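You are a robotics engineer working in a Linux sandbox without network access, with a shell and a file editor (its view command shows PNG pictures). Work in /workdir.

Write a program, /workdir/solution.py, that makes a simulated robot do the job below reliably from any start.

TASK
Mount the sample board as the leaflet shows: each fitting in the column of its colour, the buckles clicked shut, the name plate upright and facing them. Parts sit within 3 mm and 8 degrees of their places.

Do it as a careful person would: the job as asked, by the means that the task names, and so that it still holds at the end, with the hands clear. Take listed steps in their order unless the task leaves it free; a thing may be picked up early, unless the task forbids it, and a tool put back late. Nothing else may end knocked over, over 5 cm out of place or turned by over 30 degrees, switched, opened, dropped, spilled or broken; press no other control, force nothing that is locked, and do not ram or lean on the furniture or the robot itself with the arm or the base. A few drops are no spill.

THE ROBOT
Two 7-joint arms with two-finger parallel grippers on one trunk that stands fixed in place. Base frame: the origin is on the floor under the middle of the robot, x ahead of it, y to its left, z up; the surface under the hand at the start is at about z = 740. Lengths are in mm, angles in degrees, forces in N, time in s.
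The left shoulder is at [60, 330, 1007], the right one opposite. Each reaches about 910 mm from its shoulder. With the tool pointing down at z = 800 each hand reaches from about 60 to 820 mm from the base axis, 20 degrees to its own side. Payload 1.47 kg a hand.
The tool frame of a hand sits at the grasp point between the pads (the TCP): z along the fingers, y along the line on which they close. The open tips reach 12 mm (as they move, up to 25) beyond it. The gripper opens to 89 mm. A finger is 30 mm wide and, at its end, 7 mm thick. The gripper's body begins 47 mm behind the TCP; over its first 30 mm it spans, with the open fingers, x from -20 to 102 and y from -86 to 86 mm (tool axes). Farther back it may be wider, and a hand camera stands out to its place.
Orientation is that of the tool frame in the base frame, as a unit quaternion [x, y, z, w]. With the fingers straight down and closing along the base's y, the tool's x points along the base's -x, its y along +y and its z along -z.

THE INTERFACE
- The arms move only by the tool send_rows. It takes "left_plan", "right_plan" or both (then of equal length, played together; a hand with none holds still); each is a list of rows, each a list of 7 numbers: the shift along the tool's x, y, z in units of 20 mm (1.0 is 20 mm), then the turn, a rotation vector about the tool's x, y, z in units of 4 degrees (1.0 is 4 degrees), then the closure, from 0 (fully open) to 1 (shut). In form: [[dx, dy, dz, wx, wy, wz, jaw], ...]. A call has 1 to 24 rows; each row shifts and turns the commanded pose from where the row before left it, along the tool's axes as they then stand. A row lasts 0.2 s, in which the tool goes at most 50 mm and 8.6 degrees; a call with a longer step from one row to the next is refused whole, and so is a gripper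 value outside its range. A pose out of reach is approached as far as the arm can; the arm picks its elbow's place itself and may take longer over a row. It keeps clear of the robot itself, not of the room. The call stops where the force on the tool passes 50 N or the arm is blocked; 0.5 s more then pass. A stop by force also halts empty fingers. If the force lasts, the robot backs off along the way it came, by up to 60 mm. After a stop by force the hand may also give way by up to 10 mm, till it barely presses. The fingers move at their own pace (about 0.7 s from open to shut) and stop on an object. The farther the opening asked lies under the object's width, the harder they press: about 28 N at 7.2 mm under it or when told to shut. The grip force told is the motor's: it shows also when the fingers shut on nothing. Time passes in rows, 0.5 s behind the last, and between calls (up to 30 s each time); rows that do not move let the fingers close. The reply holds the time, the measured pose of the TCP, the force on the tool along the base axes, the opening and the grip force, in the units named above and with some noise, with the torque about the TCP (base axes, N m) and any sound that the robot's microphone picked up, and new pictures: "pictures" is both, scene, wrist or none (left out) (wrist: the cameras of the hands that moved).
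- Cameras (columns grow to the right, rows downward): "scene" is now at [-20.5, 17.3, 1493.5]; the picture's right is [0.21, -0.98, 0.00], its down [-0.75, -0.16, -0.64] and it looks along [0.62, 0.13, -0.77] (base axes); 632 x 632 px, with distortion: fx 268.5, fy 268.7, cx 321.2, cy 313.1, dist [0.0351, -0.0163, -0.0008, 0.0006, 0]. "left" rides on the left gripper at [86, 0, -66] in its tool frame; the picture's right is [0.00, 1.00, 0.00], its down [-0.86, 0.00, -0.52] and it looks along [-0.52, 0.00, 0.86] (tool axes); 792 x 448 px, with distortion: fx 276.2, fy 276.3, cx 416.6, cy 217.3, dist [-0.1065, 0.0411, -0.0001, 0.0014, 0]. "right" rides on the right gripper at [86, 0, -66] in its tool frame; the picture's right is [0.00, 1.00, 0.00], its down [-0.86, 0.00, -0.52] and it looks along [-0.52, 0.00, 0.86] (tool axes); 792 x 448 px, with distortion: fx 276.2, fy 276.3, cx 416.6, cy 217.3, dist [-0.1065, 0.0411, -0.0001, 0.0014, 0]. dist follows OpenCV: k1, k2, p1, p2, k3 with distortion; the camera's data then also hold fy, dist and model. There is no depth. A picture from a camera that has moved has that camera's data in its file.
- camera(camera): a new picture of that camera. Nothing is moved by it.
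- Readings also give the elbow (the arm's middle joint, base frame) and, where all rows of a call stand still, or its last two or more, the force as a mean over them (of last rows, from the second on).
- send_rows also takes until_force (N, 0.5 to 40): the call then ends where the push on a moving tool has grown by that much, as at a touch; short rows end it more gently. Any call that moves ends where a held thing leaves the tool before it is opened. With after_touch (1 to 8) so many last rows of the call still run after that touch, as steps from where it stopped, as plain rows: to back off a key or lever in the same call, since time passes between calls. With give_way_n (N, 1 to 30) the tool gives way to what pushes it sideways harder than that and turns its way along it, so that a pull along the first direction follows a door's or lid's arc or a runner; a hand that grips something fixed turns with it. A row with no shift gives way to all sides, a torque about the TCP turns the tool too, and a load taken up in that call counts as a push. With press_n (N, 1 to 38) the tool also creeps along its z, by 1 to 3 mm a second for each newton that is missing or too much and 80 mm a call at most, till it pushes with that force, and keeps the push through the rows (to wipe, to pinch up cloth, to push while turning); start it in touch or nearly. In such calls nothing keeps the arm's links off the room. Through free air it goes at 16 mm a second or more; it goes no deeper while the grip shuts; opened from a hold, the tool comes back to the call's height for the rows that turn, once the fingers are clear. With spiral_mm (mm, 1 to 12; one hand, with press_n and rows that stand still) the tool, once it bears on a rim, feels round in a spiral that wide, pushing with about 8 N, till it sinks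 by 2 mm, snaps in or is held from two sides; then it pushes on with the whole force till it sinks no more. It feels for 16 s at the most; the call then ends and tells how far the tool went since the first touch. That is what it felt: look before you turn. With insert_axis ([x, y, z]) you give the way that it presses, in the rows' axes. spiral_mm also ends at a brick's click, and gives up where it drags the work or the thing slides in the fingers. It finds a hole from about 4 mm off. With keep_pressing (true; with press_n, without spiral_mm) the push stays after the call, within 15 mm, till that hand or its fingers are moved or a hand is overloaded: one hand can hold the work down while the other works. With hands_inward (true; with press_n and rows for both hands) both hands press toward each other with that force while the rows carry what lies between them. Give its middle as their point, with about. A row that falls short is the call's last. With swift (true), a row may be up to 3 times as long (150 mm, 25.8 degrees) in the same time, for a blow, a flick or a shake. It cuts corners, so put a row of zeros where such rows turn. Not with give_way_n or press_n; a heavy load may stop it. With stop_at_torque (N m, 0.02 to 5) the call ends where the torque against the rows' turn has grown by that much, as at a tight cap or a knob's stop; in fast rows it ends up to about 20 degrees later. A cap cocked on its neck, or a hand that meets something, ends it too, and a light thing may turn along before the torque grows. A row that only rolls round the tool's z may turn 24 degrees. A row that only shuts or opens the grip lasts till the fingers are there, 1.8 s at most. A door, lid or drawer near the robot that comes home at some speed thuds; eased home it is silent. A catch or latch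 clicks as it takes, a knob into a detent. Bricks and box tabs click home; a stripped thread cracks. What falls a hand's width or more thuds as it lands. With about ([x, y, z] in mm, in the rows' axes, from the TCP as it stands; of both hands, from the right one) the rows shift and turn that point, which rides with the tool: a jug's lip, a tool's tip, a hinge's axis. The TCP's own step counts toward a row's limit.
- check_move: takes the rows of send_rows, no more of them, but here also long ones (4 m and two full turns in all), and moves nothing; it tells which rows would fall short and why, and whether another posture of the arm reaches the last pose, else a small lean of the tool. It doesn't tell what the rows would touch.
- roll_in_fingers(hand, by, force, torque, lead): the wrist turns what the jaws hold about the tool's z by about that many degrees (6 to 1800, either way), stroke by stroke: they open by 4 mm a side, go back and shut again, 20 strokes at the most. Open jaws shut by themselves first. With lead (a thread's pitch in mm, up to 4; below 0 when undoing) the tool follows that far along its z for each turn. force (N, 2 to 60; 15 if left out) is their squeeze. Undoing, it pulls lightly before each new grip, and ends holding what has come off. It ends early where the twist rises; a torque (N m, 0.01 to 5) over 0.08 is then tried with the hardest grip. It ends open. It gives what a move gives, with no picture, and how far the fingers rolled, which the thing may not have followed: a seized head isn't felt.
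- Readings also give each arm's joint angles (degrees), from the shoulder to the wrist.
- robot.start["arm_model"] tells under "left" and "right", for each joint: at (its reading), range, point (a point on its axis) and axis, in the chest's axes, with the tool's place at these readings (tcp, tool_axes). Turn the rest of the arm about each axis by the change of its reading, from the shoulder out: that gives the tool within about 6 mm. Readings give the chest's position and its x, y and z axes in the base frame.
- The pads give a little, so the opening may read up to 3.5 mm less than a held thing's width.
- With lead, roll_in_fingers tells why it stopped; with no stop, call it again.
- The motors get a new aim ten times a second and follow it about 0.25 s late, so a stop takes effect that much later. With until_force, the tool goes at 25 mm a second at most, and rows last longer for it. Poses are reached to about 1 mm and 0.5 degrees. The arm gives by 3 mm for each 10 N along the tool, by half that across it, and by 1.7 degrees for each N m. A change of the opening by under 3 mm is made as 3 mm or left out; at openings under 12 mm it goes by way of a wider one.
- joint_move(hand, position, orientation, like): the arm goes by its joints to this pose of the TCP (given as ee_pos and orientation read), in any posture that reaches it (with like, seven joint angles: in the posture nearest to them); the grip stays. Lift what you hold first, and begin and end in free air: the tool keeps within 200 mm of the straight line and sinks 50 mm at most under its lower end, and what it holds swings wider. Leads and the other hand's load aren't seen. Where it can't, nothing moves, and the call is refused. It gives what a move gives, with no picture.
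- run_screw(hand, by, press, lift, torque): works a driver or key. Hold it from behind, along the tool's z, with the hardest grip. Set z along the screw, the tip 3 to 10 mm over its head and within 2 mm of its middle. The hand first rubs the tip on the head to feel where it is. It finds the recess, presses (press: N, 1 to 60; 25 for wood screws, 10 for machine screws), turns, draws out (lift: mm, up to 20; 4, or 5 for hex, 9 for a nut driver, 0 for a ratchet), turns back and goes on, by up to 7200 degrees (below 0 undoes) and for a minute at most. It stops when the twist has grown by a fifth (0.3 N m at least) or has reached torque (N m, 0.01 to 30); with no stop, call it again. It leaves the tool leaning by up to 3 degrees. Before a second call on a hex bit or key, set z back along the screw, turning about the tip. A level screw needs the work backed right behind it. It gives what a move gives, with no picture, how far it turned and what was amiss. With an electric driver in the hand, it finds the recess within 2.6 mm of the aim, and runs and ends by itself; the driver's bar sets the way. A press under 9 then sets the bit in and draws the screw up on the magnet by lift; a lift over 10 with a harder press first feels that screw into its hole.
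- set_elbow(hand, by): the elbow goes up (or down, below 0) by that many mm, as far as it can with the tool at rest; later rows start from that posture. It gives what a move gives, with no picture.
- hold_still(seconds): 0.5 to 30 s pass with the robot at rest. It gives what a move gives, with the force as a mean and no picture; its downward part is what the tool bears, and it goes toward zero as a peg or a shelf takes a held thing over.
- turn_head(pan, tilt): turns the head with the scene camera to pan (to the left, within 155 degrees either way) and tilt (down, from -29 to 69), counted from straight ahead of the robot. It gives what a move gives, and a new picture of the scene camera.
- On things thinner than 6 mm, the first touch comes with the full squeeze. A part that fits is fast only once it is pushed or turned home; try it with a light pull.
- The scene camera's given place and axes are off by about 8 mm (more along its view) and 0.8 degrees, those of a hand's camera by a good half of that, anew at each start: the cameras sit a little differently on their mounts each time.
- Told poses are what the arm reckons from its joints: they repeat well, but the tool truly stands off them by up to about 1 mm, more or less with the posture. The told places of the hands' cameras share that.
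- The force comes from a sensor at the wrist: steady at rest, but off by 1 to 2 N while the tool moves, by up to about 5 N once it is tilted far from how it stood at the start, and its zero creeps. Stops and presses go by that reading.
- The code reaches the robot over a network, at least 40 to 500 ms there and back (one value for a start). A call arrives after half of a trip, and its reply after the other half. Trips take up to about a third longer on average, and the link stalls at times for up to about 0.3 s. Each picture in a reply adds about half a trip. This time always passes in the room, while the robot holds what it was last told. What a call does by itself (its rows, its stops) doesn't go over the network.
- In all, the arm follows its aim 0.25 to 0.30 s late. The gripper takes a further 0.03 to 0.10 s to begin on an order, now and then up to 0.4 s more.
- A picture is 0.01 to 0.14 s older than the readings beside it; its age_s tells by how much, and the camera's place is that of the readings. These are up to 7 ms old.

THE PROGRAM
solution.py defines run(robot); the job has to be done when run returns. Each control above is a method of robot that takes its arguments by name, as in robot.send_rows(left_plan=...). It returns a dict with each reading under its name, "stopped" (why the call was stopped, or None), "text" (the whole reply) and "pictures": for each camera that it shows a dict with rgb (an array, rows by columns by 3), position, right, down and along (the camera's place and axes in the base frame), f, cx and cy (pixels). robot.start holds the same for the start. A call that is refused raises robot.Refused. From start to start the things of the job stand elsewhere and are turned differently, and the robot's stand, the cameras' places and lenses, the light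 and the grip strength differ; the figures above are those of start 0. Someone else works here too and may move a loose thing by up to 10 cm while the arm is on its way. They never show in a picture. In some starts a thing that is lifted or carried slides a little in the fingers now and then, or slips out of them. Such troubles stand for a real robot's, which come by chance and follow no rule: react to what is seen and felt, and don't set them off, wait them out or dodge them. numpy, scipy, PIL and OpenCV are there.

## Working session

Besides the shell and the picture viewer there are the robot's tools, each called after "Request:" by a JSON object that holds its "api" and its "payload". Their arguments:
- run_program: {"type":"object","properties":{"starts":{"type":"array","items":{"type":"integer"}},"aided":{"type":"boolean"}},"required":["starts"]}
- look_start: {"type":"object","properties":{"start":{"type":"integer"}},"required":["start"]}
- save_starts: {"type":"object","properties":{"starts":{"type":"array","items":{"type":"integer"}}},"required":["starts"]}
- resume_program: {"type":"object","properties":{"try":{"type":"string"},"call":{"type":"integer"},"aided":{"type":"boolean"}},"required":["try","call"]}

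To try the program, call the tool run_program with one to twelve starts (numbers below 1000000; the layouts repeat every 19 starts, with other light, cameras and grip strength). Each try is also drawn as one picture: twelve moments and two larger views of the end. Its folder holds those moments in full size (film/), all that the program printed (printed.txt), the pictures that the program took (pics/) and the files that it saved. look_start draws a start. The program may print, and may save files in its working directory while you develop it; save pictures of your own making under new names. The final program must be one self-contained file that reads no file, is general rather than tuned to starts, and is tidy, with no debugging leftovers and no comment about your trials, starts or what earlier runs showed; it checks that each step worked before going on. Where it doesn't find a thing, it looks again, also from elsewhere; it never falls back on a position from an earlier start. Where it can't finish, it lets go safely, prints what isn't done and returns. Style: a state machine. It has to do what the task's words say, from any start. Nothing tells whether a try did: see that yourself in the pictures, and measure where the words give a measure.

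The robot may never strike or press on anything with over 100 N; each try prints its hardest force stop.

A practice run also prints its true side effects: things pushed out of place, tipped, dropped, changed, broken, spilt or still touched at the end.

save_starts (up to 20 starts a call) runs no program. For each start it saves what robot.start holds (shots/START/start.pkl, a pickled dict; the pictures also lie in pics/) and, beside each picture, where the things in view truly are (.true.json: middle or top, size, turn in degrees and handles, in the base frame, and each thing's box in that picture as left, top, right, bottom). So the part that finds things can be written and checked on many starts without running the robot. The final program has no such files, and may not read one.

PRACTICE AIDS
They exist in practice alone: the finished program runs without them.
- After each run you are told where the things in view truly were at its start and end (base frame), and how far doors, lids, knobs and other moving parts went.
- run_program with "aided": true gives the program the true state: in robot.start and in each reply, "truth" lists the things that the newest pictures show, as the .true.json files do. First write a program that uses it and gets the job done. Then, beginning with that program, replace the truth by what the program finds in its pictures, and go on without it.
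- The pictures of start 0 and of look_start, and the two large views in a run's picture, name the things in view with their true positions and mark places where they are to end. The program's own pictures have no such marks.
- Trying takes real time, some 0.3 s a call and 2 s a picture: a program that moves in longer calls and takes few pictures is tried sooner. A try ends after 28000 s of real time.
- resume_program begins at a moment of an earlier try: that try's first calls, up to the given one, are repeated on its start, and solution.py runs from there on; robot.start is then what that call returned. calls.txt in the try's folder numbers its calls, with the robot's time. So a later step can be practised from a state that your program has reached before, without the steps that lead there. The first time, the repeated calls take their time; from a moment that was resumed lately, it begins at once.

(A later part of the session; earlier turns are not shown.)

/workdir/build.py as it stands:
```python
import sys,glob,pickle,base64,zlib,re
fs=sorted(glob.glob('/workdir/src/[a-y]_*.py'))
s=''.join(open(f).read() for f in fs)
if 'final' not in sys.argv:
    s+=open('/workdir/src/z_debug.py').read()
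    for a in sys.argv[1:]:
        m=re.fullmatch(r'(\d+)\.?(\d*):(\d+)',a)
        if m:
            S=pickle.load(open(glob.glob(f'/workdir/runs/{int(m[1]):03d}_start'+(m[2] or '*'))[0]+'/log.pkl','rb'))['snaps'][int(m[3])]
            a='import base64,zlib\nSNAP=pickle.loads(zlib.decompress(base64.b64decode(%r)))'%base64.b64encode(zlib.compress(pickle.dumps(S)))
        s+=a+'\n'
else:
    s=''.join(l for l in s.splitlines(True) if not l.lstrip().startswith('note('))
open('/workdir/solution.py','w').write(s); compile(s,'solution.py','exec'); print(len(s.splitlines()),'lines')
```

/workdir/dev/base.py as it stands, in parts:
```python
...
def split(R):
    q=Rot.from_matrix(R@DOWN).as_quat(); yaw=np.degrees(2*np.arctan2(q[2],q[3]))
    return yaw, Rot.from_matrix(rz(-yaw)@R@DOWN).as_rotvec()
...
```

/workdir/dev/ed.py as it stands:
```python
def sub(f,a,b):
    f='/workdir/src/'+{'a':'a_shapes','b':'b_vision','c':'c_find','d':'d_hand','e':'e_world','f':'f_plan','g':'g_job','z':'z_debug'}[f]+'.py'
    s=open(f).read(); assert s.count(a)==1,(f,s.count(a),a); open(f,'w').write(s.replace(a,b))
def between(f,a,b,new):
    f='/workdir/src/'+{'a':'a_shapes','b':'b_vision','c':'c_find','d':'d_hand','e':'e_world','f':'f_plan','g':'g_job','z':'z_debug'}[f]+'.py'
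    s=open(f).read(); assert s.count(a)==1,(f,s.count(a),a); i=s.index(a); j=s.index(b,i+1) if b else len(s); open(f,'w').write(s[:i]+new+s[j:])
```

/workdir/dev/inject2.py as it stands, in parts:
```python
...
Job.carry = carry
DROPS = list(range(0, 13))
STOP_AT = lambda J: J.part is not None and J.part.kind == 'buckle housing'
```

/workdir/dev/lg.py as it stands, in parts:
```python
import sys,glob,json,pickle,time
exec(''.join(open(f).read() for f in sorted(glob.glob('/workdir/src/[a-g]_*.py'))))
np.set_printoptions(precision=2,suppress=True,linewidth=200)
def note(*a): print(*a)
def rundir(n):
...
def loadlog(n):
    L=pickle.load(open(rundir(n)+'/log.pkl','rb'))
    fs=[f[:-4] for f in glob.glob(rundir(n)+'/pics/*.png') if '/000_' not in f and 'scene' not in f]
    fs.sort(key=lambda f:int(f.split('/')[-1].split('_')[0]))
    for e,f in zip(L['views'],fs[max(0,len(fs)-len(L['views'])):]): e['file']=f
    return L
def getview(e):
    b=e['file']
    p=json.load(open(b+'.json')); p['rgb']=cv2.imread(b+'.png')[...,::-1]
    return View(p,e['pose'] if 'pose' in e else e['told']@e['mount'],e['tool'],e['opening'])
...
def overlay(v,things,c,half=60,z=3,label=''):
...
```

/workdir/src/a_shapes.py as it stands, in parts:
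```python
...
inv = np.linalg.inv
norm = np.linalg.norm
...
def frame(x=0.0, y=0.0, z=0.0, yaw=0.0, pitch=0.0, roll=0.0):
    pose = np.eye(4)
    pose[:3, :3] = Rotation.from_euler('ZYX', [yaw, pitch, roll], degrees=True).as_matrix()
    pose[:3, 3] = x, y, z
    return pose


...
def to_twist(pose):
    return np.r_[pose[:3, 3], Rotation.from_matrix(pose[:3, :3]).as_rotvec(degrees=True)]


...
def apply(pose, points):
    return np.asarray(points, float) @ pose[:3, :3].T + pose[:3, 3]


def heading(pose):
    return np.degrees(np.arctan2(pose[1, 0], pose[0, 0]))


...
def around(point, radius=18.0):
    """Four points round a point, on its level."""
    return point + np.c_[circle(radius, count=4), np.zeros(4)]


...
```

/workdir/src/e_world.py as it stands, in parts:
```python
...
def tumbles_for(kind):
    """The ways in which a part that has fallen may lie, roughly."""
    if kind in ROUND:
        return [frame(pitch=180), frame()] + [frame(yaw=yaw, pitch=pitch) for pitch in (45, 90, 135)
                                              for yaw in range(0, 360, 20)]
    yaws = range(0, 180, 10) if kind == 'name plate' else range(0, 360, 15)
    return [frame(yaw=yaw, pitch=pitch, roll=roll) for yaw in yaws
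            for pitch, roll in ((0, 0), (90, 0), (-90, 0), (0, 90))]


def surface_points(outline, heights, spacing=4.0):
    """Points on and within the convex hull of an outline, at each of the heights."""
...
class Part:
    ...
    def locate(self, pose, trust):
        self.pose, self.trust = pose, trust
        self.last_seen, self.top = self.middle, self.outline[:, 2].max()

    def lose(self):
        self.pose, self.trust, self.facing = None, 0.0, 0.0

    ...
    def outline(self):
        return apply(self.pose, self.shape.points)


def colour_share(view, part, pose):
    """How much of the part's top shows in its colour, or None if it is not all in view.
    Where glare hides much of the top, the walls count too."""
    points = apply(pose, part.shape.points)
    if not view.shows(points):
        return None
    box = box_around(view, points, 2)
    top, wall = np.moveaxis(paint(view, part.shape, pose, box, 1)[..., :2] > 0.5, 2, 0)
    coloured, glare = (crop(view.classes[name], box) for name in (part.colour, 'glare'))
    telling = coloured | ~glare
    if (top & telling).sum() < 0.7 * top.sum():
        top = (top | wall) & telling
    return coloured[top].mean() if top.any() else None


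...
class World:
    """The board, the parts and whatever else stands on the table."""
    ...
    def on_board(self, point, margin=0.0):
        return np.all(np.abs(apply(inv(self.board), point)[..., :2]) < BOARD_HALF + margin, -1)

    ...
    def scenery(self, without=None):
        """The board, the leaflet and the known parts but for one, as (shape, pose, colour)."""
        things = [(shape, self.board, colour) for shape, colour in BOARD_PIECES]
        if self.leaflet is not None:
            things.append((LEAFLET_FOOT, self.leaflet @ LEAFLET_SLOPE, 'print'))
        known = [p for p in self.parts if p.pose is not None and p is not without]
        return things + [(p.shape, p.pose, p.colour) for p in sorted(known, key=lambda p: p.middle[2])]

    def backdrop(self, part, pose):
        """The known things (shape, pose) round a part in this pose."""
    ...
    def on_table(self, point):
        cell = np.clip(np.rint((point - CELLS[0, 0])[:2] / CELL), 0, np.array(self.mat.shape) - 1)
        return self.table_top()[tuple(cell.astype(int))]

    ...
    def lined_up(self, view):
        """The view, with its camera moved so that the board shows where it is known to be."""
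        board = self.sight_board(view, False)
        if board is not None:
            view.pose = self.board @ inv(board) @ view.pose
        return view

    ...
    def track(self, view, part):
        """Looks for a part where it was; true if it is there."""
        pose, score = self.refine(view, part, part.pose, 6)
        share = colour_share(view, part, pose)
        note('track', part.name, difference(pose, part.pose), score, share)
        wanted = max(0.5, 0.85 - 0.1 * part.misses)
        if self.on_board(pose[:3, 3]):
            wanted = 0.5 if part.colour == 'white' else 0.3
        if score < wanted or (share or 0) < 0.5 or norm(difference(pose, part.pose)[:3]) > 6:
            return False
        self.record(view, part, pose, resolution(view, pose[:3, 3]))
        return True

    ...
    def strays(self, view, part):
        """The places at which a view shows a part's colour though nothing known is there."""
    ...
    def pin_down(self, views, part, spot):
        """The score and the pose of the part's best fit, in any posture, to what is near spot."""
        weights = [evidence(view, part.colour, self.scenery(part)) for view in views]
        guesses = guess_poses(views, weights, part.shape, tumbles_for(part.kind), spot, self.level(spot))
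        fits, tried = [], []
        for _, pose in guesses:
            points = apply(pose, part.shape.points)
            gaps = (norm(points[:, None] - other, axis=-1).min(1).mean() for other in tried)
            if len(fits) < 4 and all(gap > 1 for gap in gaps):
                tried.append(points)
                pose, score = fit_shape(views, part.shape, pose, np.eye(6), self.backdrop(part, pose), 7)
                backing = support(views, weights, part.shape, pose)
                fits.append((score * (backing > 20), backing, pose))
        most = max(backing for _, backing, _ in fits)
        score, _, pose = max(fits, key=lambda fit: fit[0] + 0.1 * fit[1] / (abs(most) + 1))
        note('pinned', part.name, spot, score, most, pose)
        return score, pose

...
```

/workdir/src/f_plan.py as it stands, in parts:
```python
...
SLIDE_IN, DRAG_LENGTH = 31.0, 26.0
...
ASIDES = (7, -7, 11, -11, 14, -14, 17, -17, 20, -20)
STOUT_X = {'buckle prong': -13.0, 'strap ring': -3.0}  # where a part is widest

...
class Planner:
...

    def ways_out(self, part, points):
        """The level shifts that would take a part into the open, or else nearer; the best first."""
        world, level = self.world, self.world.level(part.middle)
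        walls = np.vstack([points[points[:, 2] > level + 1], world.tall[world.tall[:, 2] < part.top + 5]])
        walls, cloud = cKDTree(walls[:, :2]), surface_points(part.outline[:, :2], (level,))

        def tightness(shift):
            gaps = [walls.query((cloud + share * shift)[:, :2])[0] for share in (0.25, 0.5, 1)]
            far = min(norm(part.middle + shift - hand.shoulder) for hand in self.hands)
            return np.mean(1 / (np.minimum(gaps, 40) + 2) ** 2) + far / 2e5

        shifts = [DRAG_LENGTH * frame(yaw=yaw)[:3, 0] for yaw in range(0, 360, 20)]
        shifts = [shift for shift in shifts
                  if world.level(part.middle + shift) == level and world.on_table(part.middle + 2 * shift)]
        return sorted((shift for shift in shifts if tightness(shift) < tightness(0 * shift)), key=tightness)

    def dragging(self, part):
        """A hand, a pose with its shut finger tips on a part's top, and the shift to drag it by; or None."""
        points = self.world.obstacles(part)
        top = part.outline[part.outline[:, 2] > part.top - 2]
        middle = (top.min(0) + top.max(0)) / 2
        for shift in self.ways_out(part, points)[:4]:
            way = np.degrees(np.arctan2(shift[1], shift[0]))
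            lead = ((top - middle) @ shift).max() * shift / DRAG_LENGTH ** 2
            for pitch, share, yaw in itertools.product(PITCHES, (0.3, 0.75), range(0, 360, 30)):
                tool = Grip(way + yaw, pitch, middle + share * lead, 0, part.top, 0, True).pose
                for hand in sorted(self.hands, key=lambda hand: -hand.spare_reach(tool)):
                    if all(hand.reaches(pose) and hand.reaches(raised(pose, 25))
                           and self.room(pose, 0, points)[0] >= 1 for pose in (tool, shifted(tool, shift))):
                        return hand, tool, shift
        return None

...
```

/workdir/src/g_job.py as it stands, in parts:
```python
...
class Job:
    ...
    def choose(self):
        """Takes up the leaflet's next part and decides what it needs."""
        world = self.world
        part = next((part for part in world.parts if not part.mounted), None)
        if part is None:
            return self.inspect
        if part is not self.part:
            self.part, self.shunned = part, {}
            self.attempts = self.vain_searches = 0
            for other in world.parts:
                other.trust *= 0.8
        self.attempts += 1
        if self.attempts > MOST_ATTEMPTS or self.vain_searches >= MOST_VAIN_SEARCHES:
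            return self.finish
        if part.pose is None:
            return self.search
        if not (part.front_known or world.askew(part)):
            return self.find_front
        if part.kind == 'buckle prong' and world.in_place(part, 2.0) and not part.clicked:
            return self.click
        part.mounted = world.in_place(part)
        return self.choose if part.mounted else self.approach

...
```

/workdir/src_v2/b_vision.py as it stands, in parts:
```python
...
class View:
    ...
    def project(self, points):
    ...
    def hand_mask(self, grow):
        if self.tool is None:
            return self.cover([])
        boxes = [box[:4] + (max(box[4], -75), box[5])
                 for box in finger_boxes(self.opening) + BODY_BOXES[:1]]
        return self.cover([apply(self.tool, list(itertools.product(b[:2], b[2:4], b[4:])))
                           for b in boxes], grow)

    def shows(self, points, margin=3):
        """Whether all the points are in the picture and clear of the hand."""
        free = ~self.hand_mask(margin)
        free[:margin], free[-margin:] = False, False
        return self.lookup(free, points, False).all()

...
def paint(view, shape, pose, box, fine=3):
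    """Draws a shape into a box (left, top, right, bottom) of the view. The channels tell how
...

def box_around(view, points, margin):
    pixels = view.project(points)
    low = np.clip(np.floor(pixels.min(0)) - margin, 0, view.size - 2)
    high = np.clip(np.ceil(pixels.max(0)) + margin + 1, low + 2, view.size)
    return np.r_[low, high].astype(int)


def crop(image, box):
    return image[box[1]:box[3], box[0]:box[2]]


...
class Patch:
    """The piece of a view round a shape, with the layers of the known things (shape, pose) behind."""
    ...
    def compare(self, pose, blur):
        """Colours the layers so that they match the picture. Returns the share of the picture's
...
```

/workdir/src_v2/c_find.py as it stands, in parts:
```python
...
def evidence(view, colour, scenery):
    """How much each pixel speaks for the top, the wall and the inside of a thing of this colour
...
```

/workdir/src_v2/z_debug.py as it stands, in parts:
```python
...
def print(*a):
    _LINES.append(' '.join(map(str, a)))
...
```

```bash
cd /workdir && sed -n 215,300p src/c_find.py; sed -n 171,245p src/b_vision.py
```

```text
    return blobs


def identify(blob, options, level):
    """The best (score, pose) for each of the options (shape, rest, yaws) that could be the blob."""
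    view, results = blob.view, []
    for shape, rest, yaws in options:
        middle = apply(rest, shape.middle)
        spot = view.at_height(blob.centre, level + middle[2])[0]
        trials = []
        for yaw in yaws:
            pose = frame(spot[0], spot[1], level, yaw) @ shifted(rest, (-middle[0], -middle[1], 0))
            span = norm(np.ptp(view.project(apply(pose, shape.points)), axis=0))
            if 0.6 * span - 3 < blob.span < 1.25 * span + 3:
                trials.append(blob.match(shape, pose))
        results.append(max(trials, key=lambda trial: trial[0], default=(0.0, None)))
    return results


def drawn(view, things, colours):
    """The mask of where those of the things (shape, pose, colour) show that have these colours.
    Later things hide earlier ones; a print passes for any colour."""
    mask = np.zeros(view.rgb.shape[:2], bool)
    for shape, pose, colour in things:
        box = box_around(view, apply(pose, shape.points), 1)
        covered = paint(view, shape, pose, box, 1)[..., :3].sum(2) > 0.5
        crop(mask, box)[covered] = colour in (*colours, 'print')
    return mask


def evidence(view, colour, scenery):
    """How much each pixel speaks for the top, the wall and the inside of a thing of this colour
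    that is not in the known scenery."""
    classes = view.classes
    top = wall = np.where(classes[colour], 1.0, np.where(classes['glare'], -0.2, -1.0))
    if colour == 'white':
        grey = ~(classes['mat'] | grown(classes['orange'] | classes['purple'], 1))
        field = grown(drawn(view, scenery, ['field']), 2)
        wall = np.where(classes['white'], 0.8, np.where(field, -0.15, 0.6))
        wall = np.where(grey, wall, -1.0)
    weights = np.dstack([top, wall, 0.4 * wall]).astype(np.float32)
    known = grown(drawn(view, scenery, [colour]), 2)
    weights[known] = np.minimum(weights[known], 0)
    weights[view.hand_mask(3)] = 0
    return weights


def support(views, weights, shape, pose):
    """How many square millimetres of the pictures' evidence speak for a shape in this pose."""
    total = 0.0
    for view, weight in zip(views, weights):
        box = box_around(view, apply(pose, shape.points), 2)
        total += ((paint(view, shape, pose, box, 2)[..., :3] * crop(weight, box)).sum()
                  / resolution(view, pose[:3, 3]) ** 2)
    return total / len(views)


def guess_poses(views, weights, shape, turns, spot, level):
    """For each of the turns, the support and the pose at the place near spot that has the most."""
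    steps = np.arange(-30, 30.1, 1.5)
    places = np.stack(np.meshgrid(spot[0] + steps, spot[1] + steps, level + np.arange(3, 60, 1.5)), -1)
    places = places.reshape(-1, 3)
    centre = np.array([spot[0], spot[1], level + 12])
    boxes = [box_around(view, around(centre, 80), 20) for view in views]
    pixels = [view.project(places) - view.project(centre) for view in views]
    guesses = []
    for turn in turns:
        pose = shifted(turn, centre - apply(turn, shape.middle))
        points = apply(pose, shape.points)
        lift = places[:, 2] - centre[2] + points[:, 2].min() - level
        total = np.where(lift < -1.5, -np.inf, -0.5 * lift)
        for view, weight, box, offsets in zip(views, weights, boxes, pixels):
            own = box_around(view, points, 1)
            own = np.r_[np.maximum(own[:2], box[:2]), np.minimum(own[2:], box[2:])]
            layers = np.ascontiguousarray(paint(view, shape, pose, own, 2)[..., :3])
            scores = cv2.matchTemplate(crop(weight, box), layers, cv2.TM_CCORR)
            corners = np.rint(offsets + own[:2] - box[:2]).astype(int)
            column, row = np.clip(corners, 0, np.array(scores.shape[::-1]) - 1).T
            total += scores[row, column] / resolution(view, centre) ** 2 / len(views)
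        best = np.argmax(total)
        guesses.append((total[best], shifted(pose, places[best] - centre)))
    return sorted(guesses, key=lambda guess: -guess[0])
def regress(design, target, weight):
    """The weighted least-squares factors of the design's columns."""
    weighted = design * weight[:, None]
    gram = (weighted.T @ design).astype(float)
    return np.linalg.solve(gram + 1e-2 * np.eye(len(gram)), weighted.T @ target)


class Patch:
    """The piece of a view round a shape, with the layers of the known things (shape, pose) behind."""

    def __init__(self, view, shape, pose, backdrop):
        self.view, self.shape = view, shape
        self.box = box_around(view, apply(pose, shape.points), 8)
        self.image = crop(view.rgb, self.box).reshape(-1, 3)
        behind = crop(view.hand_mask(0), self.box).astype(np.float32)[..., None]
        for thing in backdrop:
            layers = paint(view, *thing, self.box, 2)[..., :3]
            behind = np.dstack([behind * (1 - layers.sum(2, keepdims=True)), layers])
        rows, columns = np.indices(behind.shape[:2], np.float32) / max(behind.shape[:2])
        self.behind = np.dstack([behind[..., behind.any((0, 1))], np.ones_like(rows), rows, columns])

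    def basis(self, pose, blur):
        layers = paint(self.view, self.shape, pose, self.box)
        solid = layers[..., :3].sum(2)
        ground = np.dstack([self.behind, cv2.GaussianBlur(solid, (0, 0), 3)]) * (1 - solid[..., None])
        stack = cv2.GaussianBlur(np.dstack([layers, ground]), (0, 0), blur)
        return stack.reshape(len(self.image), -1), solid

    def compare(self, pose, blur):
        """Colours the layers so that they match the picture. Returns the share of the picture's
        contrast that the shape explains."""
        self.design, solid = self.basis(pose, blur)
        near = grown(solid > 0.5, 5).ravel().astype(np.float32)
        miss = norm(self.image - self.design @ regress(self.design, self.image, near), axis=1)
        scale = max(2.5 * np.median(miss[near > 0]), 25.0) if near.any() else 25.0
        self.weight = near / (1 + (miss / scale) ** 2).astype(np.float32)
        self.colours = regress(self.design, self.image, self.weight)
        self.rest = self.image - self.design @ self.colours
        behind = self.behind.reshape(len(self.image), -1)
        without = self.image - behind @ regress(behind, self.image, self.weight)
        return 1 - (self.weight @ (self.rest ** 2).sum(1) + 1) / (self.weight @ (without ** 2).sum(1) + 1)

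    def equations(self, pose, steps, blur):
        """The normal equations for how much of each step would better the match."""
        self.compare(pose, blur)
        slopes = np.stack([(self.basis(nudged(pose, s), blur)[0] - self.basis(nudged(pose, -s), blur)[0])
                           @ self.colours / 2 for s in steps], -1)
        for k in range(len(steps)):
            slopes[..., k] -= self.design @ regress(self.design, slopes[..., k], self.weight)
        return np.einsum('p,pck,pcl->kl', self.weight, slopes, np.dstack([slopes, self.rest]), optimize=True)


def fit_shape(views, shape, pose, freedoms, backdrop=(), rounds=5):
    """Moves a shape along the twists in freedoms till its shaded drawings match the pictures.
    Returns the pose and the share of the pictures' contrast that the shape explains."""
    def pixel_step(twist):
        moved = [views[0].project(apply(nudged(pose, twist * k), shape.points[::3])) for k in (0, 0.01)]
        return 0.007 / (norm(moved[1] - moved[0], axis=1).max() + 1e-4)

    patches = [Patch(view, shape, pose, backdrop) for view in views]
    steps = np.array([twist * pixel_step(twist) for twist in np.array(freedoms, float)])
    for turn in range(rounds):
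        system = sum(patch.equations(pose, steps, 1.3 if turn < 2 else 0.9) for patch in patches)
        gram, pull = system[:, :-1], system[:, -1]
        amounts = np.linalg.solve(gram + np.eye(len(steps)) * (1e-3 * np.trace(gram) + 1), pull)
        pose = nudged(pose, np.clip(amounts, -3, 3) @ steps)
    return pose, np.mean([patch.compare(pose, 0.9) for patch in patches])


ON_A_LEVEL = [(1, 0, 0, 0, 0, 0), (0, 1, 0, 0, 0, 0), (0, 0, 0, 0, 0, 1)]
```

```bash
cd /workdir && cp -r src src_v3 && python - <<'E'
import sys; sys.path.insert(0,'dev')
from ed import *
between('f',"    def ways_out(","    def dragging(",'''    def ways_out(self, part, points):
        """The level shifts that would take a part into the open, or else nearer; the best first.
        Loose parts count for less than the board and the leaflet, since they can be shoved along."""
        world, level = self.world, self.world.level(part.middle)
        points, foot = points[points[:, 2] > level + 1], world.tall[world.tall[:, 2] < part.top + 5]
        firm = np.vstack([points[world.on_board(points, 1)], foot])
        walls = [(1.0, cKDTree(firm[:, :2])), (0.2, cKDTree(points[:, :2]))]
        cloud = surface_points(part.outline[:, :2], (level,))

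        def tightness(shift):
            passed = np.vstack([cloud + share * shift for share in (0.25, 0.5, 1)])[:, :2]
            far = min(norm(part.middle + shift - hand.shoulder) for hand in self.hands)
            return far / 2e5 + sum(weight * np.mean(1 / (np.minimum(wall.query(passed)[0], 40) + 2) ** 2)
                                   for weight, wall in walls)

        shifts = [DRAG_LENGTH * frame(yaw=yaw)[:3, 0] for yaw in range(0, 360, 20)]
        shifts = [shift for shift in shifts
                  if world.level(part.middle + shift) == level and world.on_table(part.middle + 2 * shift)]
        return sorted((shift for shift in shifts if tightness(shift) < tightness(0 * shift)), key=tightness)

''')
sub('b','''def box_around(view, points, margin):
''','''def unscreened(view, things, point, box):
    """How much of each pixel in a box is free of those things (shape, pose) that stand before a point."""
    free = np.ones((box[3] - box[1], box[2] - box[0]), np.float32)
    for shape, pose, *_ in things:
        local = apply(inv(pose), [point, view.pose[:3, 3]])
        beyond, eye_beyond = np.hstack([local - shape.high, shape.low - local])
        if beyond.max() > 2 and eye_beyond[np.argmax(beyond)] < 0:
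            free *= 1 - paint(view, shape, pose, box, 2)[..., :3].sum(2)
    return free


def box_around(view, points, margin):
''')
sub('b',"with the layers of the known things (shape, pose) behind.","with the layers of the known things (shape, pose) near it.")
sub('b',"""        behind = crop(view.hand_mask(0), self.box)""","""        self.free = unscreened(view, backdrop, apply(pose, shape.middle), self.box)[..., None]
        behind = crop(view.hand_mask(0), self.box)""")
sub('b',"layers = paint(self.view, self.shape, pose, self.box)\n","layers = paint(self.view, self.shape, pose, self.box) * self.free\n")
sub('c','''def evidence(view, colour, scenery):
    """How much each pixel speaks for the top, the wall and the inside of a thing of this colour
    that is not in the known scenery."""''','''def evidence(view, colour, scenery, spot):
    """How much each pixel speaks for the top, the wall and the inside of a thing of this colour
    near spot that is not in the known scenery."""''')
sub('c',"""    weights[view.hand_mask(3)] = 0
    return weights
""","""    weights[view.hand_mask(3)] = 0
    box = box_around(view, around(spot, 80), 20)
    near = crop(weights, box)
    np.maximum(near, near * unscreened(view, scenery, spot, box)[..., None], out=near)
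    return weights
""")
sub('e',"evidence(view, part.colour, self.scenery(part))","evidence(view, part.colour, self.scenery(part), spot)")
sub('e','''def colour_share(view, part, pose):
    """How much of the part's top shows in its colour, or None if it is not all in view.
    Where glare hides much of the top, the walls count too."""''','''def colour_share(view, part, pose, things=()):
    """How much of the part's top shows in its colour, or None if it is not all in view. What lies
    behind the things doesn't count. Where glare hides much of the top, the walls count too."""''')
sub('e',"""    top, wall = np.moveaxis(paint(view, part.shape, pose, box, 1)[..., :2] > 0.5, 2, 0)
""","""    free = unscreened(view, things, apply(pose, part.shape.middle), box)
    top, wall = np.moveaxis(paint(view, part.shape, pose, box, 1)[..., :2], 2, 0) * free > 0.5
""")
sub('e',"        share = colour_share(view, part, pose)\n","        share = colour_share(view, part, pose, self.backdrop(part, pose))\n")
E
cat > dev/t_occ.py <<'E'
import sys; exec(open('/workdir/dev/lg.py').read())
def world_at(e,L):
    w=World(); w.board=e['board']; S=L['snaps'][max(k for k in L['snaps'] if k<=e['call'])]
    w.leaflet,w.tall=S['leaflet'],S['tall']; w.mat=np.unpackbits(S['maps'][0])[:w.mat.size].reshape(w.mat.shape)>0
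    for p in w.parts:
        pose,m=e['parts'][p.name]
        if pose is not None: p.locate(pose,1)
        p.mounted=m
    return w,next(p for p in w.parts if p.name==e['part'])
def main():
  for run,a,b in (('49.719',591,603),('49.719',659,671),('49.725',609,621),('49.725',625,636)):
    L=loadlog(run); es=[e for e in L['views'] if a<e['call']<=b][:3]; w,part=world_at(es[0],L); vs=[getview(e) for e in es]
    spots=[s for v in vs for s in w.strays(v,part)]; print(run,len(vs),np.round(spots))
    for s in spots[:3]: w.pin_down(vs,part,s)
  L=loadlog('49.725'); e=[e for e in L['views'] if 621<e['call']<=625][0]; w,part=world_at(e,L); print(w.track(getview(e),part))
if __name__=='__main__': main()
E
python dev/t_occ.py
```

```text
49.719 3 [[587.  41. 748.]
 [586.  40. 748.]
 [584.  38. 748.]]
pinned orange strap ring [587.15  40.71 748.  ] 0.5784537385785505 199.65323822759123 [[  0.6    0.68   0.43 578.35]
 [ -0.76   0.65   0.05  36.34]
 [ -0.24  -0.36   0.9  746.8 ]
 [  0.     0.     0.     1.  ]]
pinned orange strap ring [586.    40.27 748.  ] 0.5604906942914866 201.0386326627657 [[  0.46   0.79   0.41 577.84]
 [ -0.86   0.51  -0.    36.81]
 [ -0.21  -0.35   0.91 746.78]
 [  0.     0.     0.     1.  ]]
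pinned orange strap ring [584.29  38.39 748.  ] 0.5995994866586307 206.87216034872435 [[  0.49   0.74   0.46 577.98]
 [ -0.84   0.53   0.05  36.33]
 [ -0.21  -0.41   0.89 747.37]
 [  0.     0.     0.     1.  ]]
49.719 3 [[584.  38. 748.]
 [585.  40. 748.]
 [587.  41. 748.]]
pinned orange strap ring [583.53  38.17 748.  ] 0.5794652310442476 190.10881305550217 [[  0.59   0.68   0.43 577.42]
 [ -0.76   0.65   0.01  36.62]
 [ -0.27  -0.34   0.9  747.27]
 [  0.     0.     0.     1.  ]]
pinned orange strap ring [585.37  40.2  748.  ] 0.6253287744723895 192.00902360830204 [[  0.59   0.64   0.49 577.48]
 [ -0.75   0.65   0.06  36.17]
 [ -0.29  -0.4    0.87 748.33]
 [  0.     0.     0.     1.  ]]
pinned orange strap ring [587.07  41.13 748.  ] 0.5812411512124448 183.68924890691338 [[  0.6    0.68   0.42 577.49]
 [ -0.77   0.64   0.06  35.82]
 [ -0.23  -0.35   0.91 747.46]
 [  0.     0.     0.     1.  ]]
49.725 3 [[687. 137. 748.]
 [683. 134. 748.]
 [684. 140. 748.]]
pinned purple strap ring [687.1  136.67 748.  ] 0.8644626470530161 320.2787700195723 [[  1.    -0.    -0.05 684.32]
 [  0.01   1.     0.01 137.05]
 [  0.05  -0.01   1.   739.38]
 [  0.     0.     0.     1.  ]]
pinned purple strap ring [682.76 134.22 748.  ] 0.863103569454557 318.78020002544224 [[  1.    -0.01  -0.06 684.4 ]
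 [  0.01   1.     0.   137.08]
 [  0.06  -0.     1.   739.33]
 [  0.     0.     0.     1.  ]]
pinned purple strap ring [683.69 140.21 748.  ] 0.8632237899663889 319.7438144460055 [[  1.     0.    -0.05 684.34]
 [ -0.     1.     0.   137.02]
 [  0.05  -0.     1.   739.35]
 [  0.     0.     0.     1.  ]]
49.725 3 [[686. 137. 748.]
 [683. 137. 748.]
 [685. 135. 748.]]
pinned purple strap ring [686.46 136.88 748.  ] 0.9057876133429574 362.08255623896906 [[  1.     0.01  -0.07 683.63]
 [ -0.01   1.     0.01 136.5 ]
 [  0.07  -0.01   1.   738.75]
 [  0.     0.     0.     1.  ]]
pinned purple strap ring [682.62 137.36 748.  ] 0.9045281126753889 361.4739636587167 [[  1.     0.01  -0.07 683.66]
 [ -0.01   1.     0.01 136.5 ]
 [  0.07  -0.01   1.   738.74]
 [  0.     0.     0.     1.  ]]
pinned purple strap ring [685.45 135.31 748.  ] 0.904383510014668 361.73691193795617 [[  1.     0.01  -0.06 683.53]
 [ -0.01   1.     0.   136.52]
 [  0.06  -0.     1.   738.84]
 [  0.     0.     0.     1.  ]]
track purple strap ring [-1.09  0.19  0.    0.    0.    1.72] 0.9325644706725107 0.826530612244898
True
```

```bash
cd /workdir && cat > dev/t_occ2.py <<'E'
import sys; sys.argv=['x']; __name__='m'; exec(open('/workdir/dev/t_occ.py').read())
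note=lambda *a:None
L=loadlog('49.719'); es=[e for e in L['views'] if 591<e['call']<=603][:3]; w,part=world_at(es[0],L); vs=[getview(e) for e in es]
s=np.array([584.3,38.4,748]); score,pose=w.pin_down(vs,part,s)
print(score,[Patch(v,part.shape,pose,w.backdrop(part,pose)).compare(pose,.9) for v in vs],to_twist(pose))
plate=w.parts[0]
ims=[overlay(v,[(part.shape,pose),(plate.shape,plate.pose)],v.project(s),50,4) for v in vs]
fr=[]
for v in vs:
    c=np.clip(v.project(s).astype(int),50,v.size-50); box=np.r_[c-50,c+50]
    fr.append(np.dstack([cv2.resize(unscreened(v,w.backdrop(part,pose),apply(pose,part.shape.middle),box),None,fx=4,fy=4)*255]*3).astype('u1'))
cv2.imwrite('v/a.png',np.vstack([np.hstack(ims),np.hstack(fr)])[...,::-1])
E
python dev/t_occ2.py
```

```text
0.584881929302958 [np.float64(0.4577949194414811), np.float64(0.7095639954441628), np.float64(0.5875013413116792)] [578.12  36.37 746.82 -14.08  23.2  -50.29]
```

View /workdir/v/a.png

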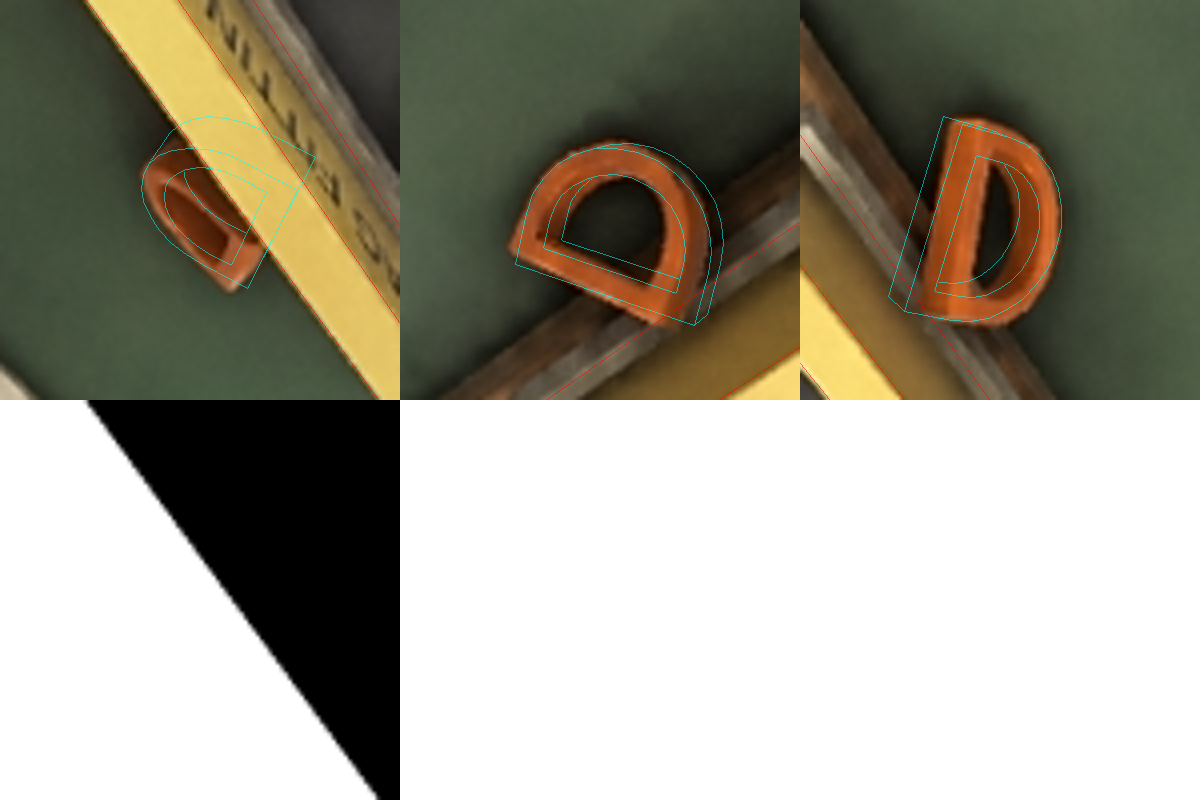

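```bash
cd /workdir && python - <<'E'
import sys; sys.path.insert(0,'dev')
from ed import *
sub('e',"for pitch, roll in ((0, 0), (90, 0), (-90, 0), (0, 90))]","for pitch, roll in ((0, 0), (90, 0), (-90, 0), (0, 90), (40, 0), (-40, 0), (0, 40), (0, -40))]")
E
time python dev/t_occ2.py; sed -i 's/^def note(\*a): print(\*a)/def note(*a): print(*[np.round(to_twist(x),1) if isinstance(x,np.ndarray) and x.shape==(4,4) else round(float(x),3) if isinstance(x,(float,np.floating)) else x for x in a])/' dev/lg.py;  python dev/t_occ.py
```

```text
0.8763720707134789 [np.float64(0.804188976475114), np.float64(0.9245644939107576), np.float64(0.9129547967159548)] [578.27  36.49 750.94 -26.66  46.15 -56.55]
49.719 3 [[587.  41. 748.]
 [586.  40. 748.]
 [584.  38. 748.]]
pinned orange strap ring [587.15  40.71 748.  ] 0.878 291.566 [578.4  36.5 750.8 -25.5  45.8 -54.4]
pinned orange strap ring [586.    40.27 748.  ] 0.876 289.971 [578.2  36.5 750.8 -26.3  45.7 -55.9]
pinned orange strap ring [584.29  38.39 748.  ] 0.871 290.106 [578.3  36.5 750.9 -26.3  46.3 -56.1]
49.719 3 [[584.  38. 748.]
 [585.  40. 748.]
 [587.  41. 748.]]
pinned orange strap ring [583.53  38.17 748.  ] 0.911 282.213 [577.5  36.5 751.6 -25.3  46.9 -54.1]
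pinned orange strap ring [585.37  40.2  748.  ] 0.917 280.102 [577.4  36.4 751.7 -26.4  46.3 -56.3]
pinned orange strap ring [587.07  41.13 748.  ] 0.912 279.4 [577.5  36.5 751.5 -25.1  46.6 -54.1]
49.725 3 [[687. 137. 748.]
 [683. 134. 748.]
 [684. 140. 748.]]
pinned purple strap ring [687.1  136.67 748.  ] 0.864 320.279 [684.3 137.1 739.4  -0.4  -2.9   0.3]
pinned purple strap ring [682.76 134.22 748.  ] 0.863 318.78 [684.4 137.1 739.3  -0.2  -3.6   0.4]
pinned purple strap ring [683.69 140.21 748.  ] 0.863 319.744 [684.3 137.  739.4  -0.3  -3.   -0.1]
49.725 3 [[686. 137. 748.]
 [683. 137. 748.]
 [685. 135. 748.]]
pinned purple strap ring [686.46 136.88 748.  ] 0.906 362.083 [683.6 136.5 738.7  -0.7  -4.2  -0.6]
pinned purple strap ring [682.62 137.36 748.  ] 0.905 361.474 [683.7 136.5 738.7  -0.7  -4.2  -0.6]
pinned purple strap ring [685.45 135.31 748.  ] 0.904 361.737 [683.5 136.5 738.8  -0.1  -3.3  -0.7]
track purple strap ring [-1.09  0.19  0.    0.    0.    1.72] 0.933 0.827
True
real	0m4.755s
user	0m4.902s
sys	0m0.060s
```

View /workdir/v/a.png

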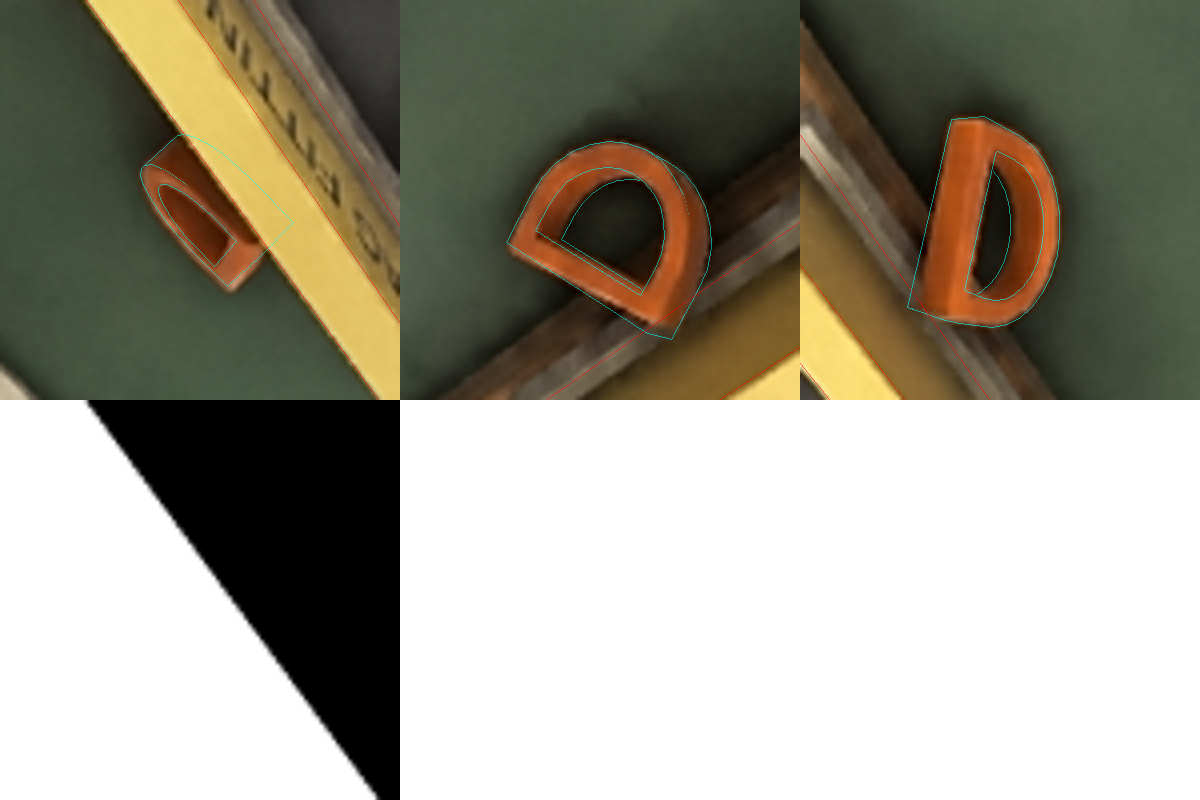

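```bash
cd /workdir && cat > dev/t_reg.py <<'E'
import sys; SRC=sys.argv[1]
exec(open('/workdir/dev/lg.py').read().replace('/workdir/src/','/workdir/'+SRC+'/'))
exec(open('/workdir/dev/t_occ.py').read().split('\n',1)[1].split('def main')[0])
out={}; last=[]
def note(*a): last[:]=a
for s in (700,701,702,703,705,709):
    L=loadlog(f'46.{s}'); w0=None
    for e in L['views']:
        if e['state'] not in ('verify','inspect','approach','find_front'): continue
        if w0 is None: w0,_=world_at(e,L)
        w=w0; v=getview(e)
        def reset():
            w.board=e['board']
            for p in w.parts:
                pose,m=e['parts'][p.name]; p.lose(); p.mounted=m
                if pose is not None: p.locate(pose,1)
        reset()
        if e['state'] in ('verify','inspect'): w.lined_up(v)
        for p in w.parts:
            if p.pose is None or p.kind=='buckle prong' and w.on_board(p.middle) or not v.shows(p.outline): continue
            if p.name==e['part'] and e['state']!='inspect' or e['state']=='inspect' and p.mounted:
                reset(); ok=w.track(v,p); out[s,e['call'],e['state'],p.name]=(ok,last[3] if last[0]=='track' else None,last[4] if last[0]=='track' else None,p.pose[:2,3].copy(),heading(p.pose))
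for s in (730,728,727):
    L=loadlog(f'49.{s}'); V=L['views']
    for i,e in enumerate(V[:-3]):
        if e['state']=='search' and V[i-1]['state']!='search' and all(x['state']=='search' for x in V[i:i+3]) and V[i+3]['state']!='search':
            w,p=world_at(e,L); vs=[getview(x) for x in V[i:i+3]]; pose=V[i+3]['parts'][p.name][0]
            if pose is None: continue
            mid=apply(pose,p.shape.middle); sp=[x for v in vs for x in w.strays(v,p)]
            if not sp: continue
            spot=min(sp,key=lambda x:norm(x-mid)); sc,po=w.pin_down(vs,p,spot)
            out[s,e['call'],'search',p.name]=(sc>0.8,sc,abs(po[2,2]),apply(po,p.shape.middle),0)
pickle.dump(out,open(f'/workdir/v/reg_{SRC}.pkl','wb'))
E
(python dev/t_reg.py src_v2 > v/r1.txt 2>&1 &); timeout 570 python dev/t_reg.py src; sleep 5; cat v/r1.txt; python - <<'E'
import pickle,numpy as np
a,b=[pickle.load(open(f'/workdir/v/reg_{s}.pkl','rb')) for s in ('src_v2','src')]
print(len(a),len(b),sum(v[0] for v in a.values()),sum(v[0] for v in b.values()))
for k in a:
    if k in b:
        x,y=a[k],b[k]; d=np.linalg.norm(x[3]-y[3])
        if x[0]!=y[0] or d>0.25 or abs((x[1] or 0)-(y[1] or 0))>0.04: print(k,x[0],y[0],np.round([x[1] or 0,y[1] or 0,x[2] or 0,y[2] or 0,d,x[4]-y[4]],2))
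E
```

```text
427 427 426 426
(705, 470, 'verify', 'orange buckle housing') True True [ 0.56  0.68  0.97  0.97  0.11 -0.1 ]
(705, 563, 'inspect', 'orange buckle housing') True True [0.66 0.74 0.99 1.   0.22 0.12]
(727, 330, 'search', 'orange barrel lock') True True [0.84 0.91 1.   1.   0.55 0.  ]
```

```bash
cd /workdir && sed -i 's/^DROPS = list(range(0, 13))/DROPS = list(range(0, 19))/; /^STOP_AT/d' dev/inject2.py && python build.py "$(cat dev/inject2.py)"
```

```text
2681 lines
```

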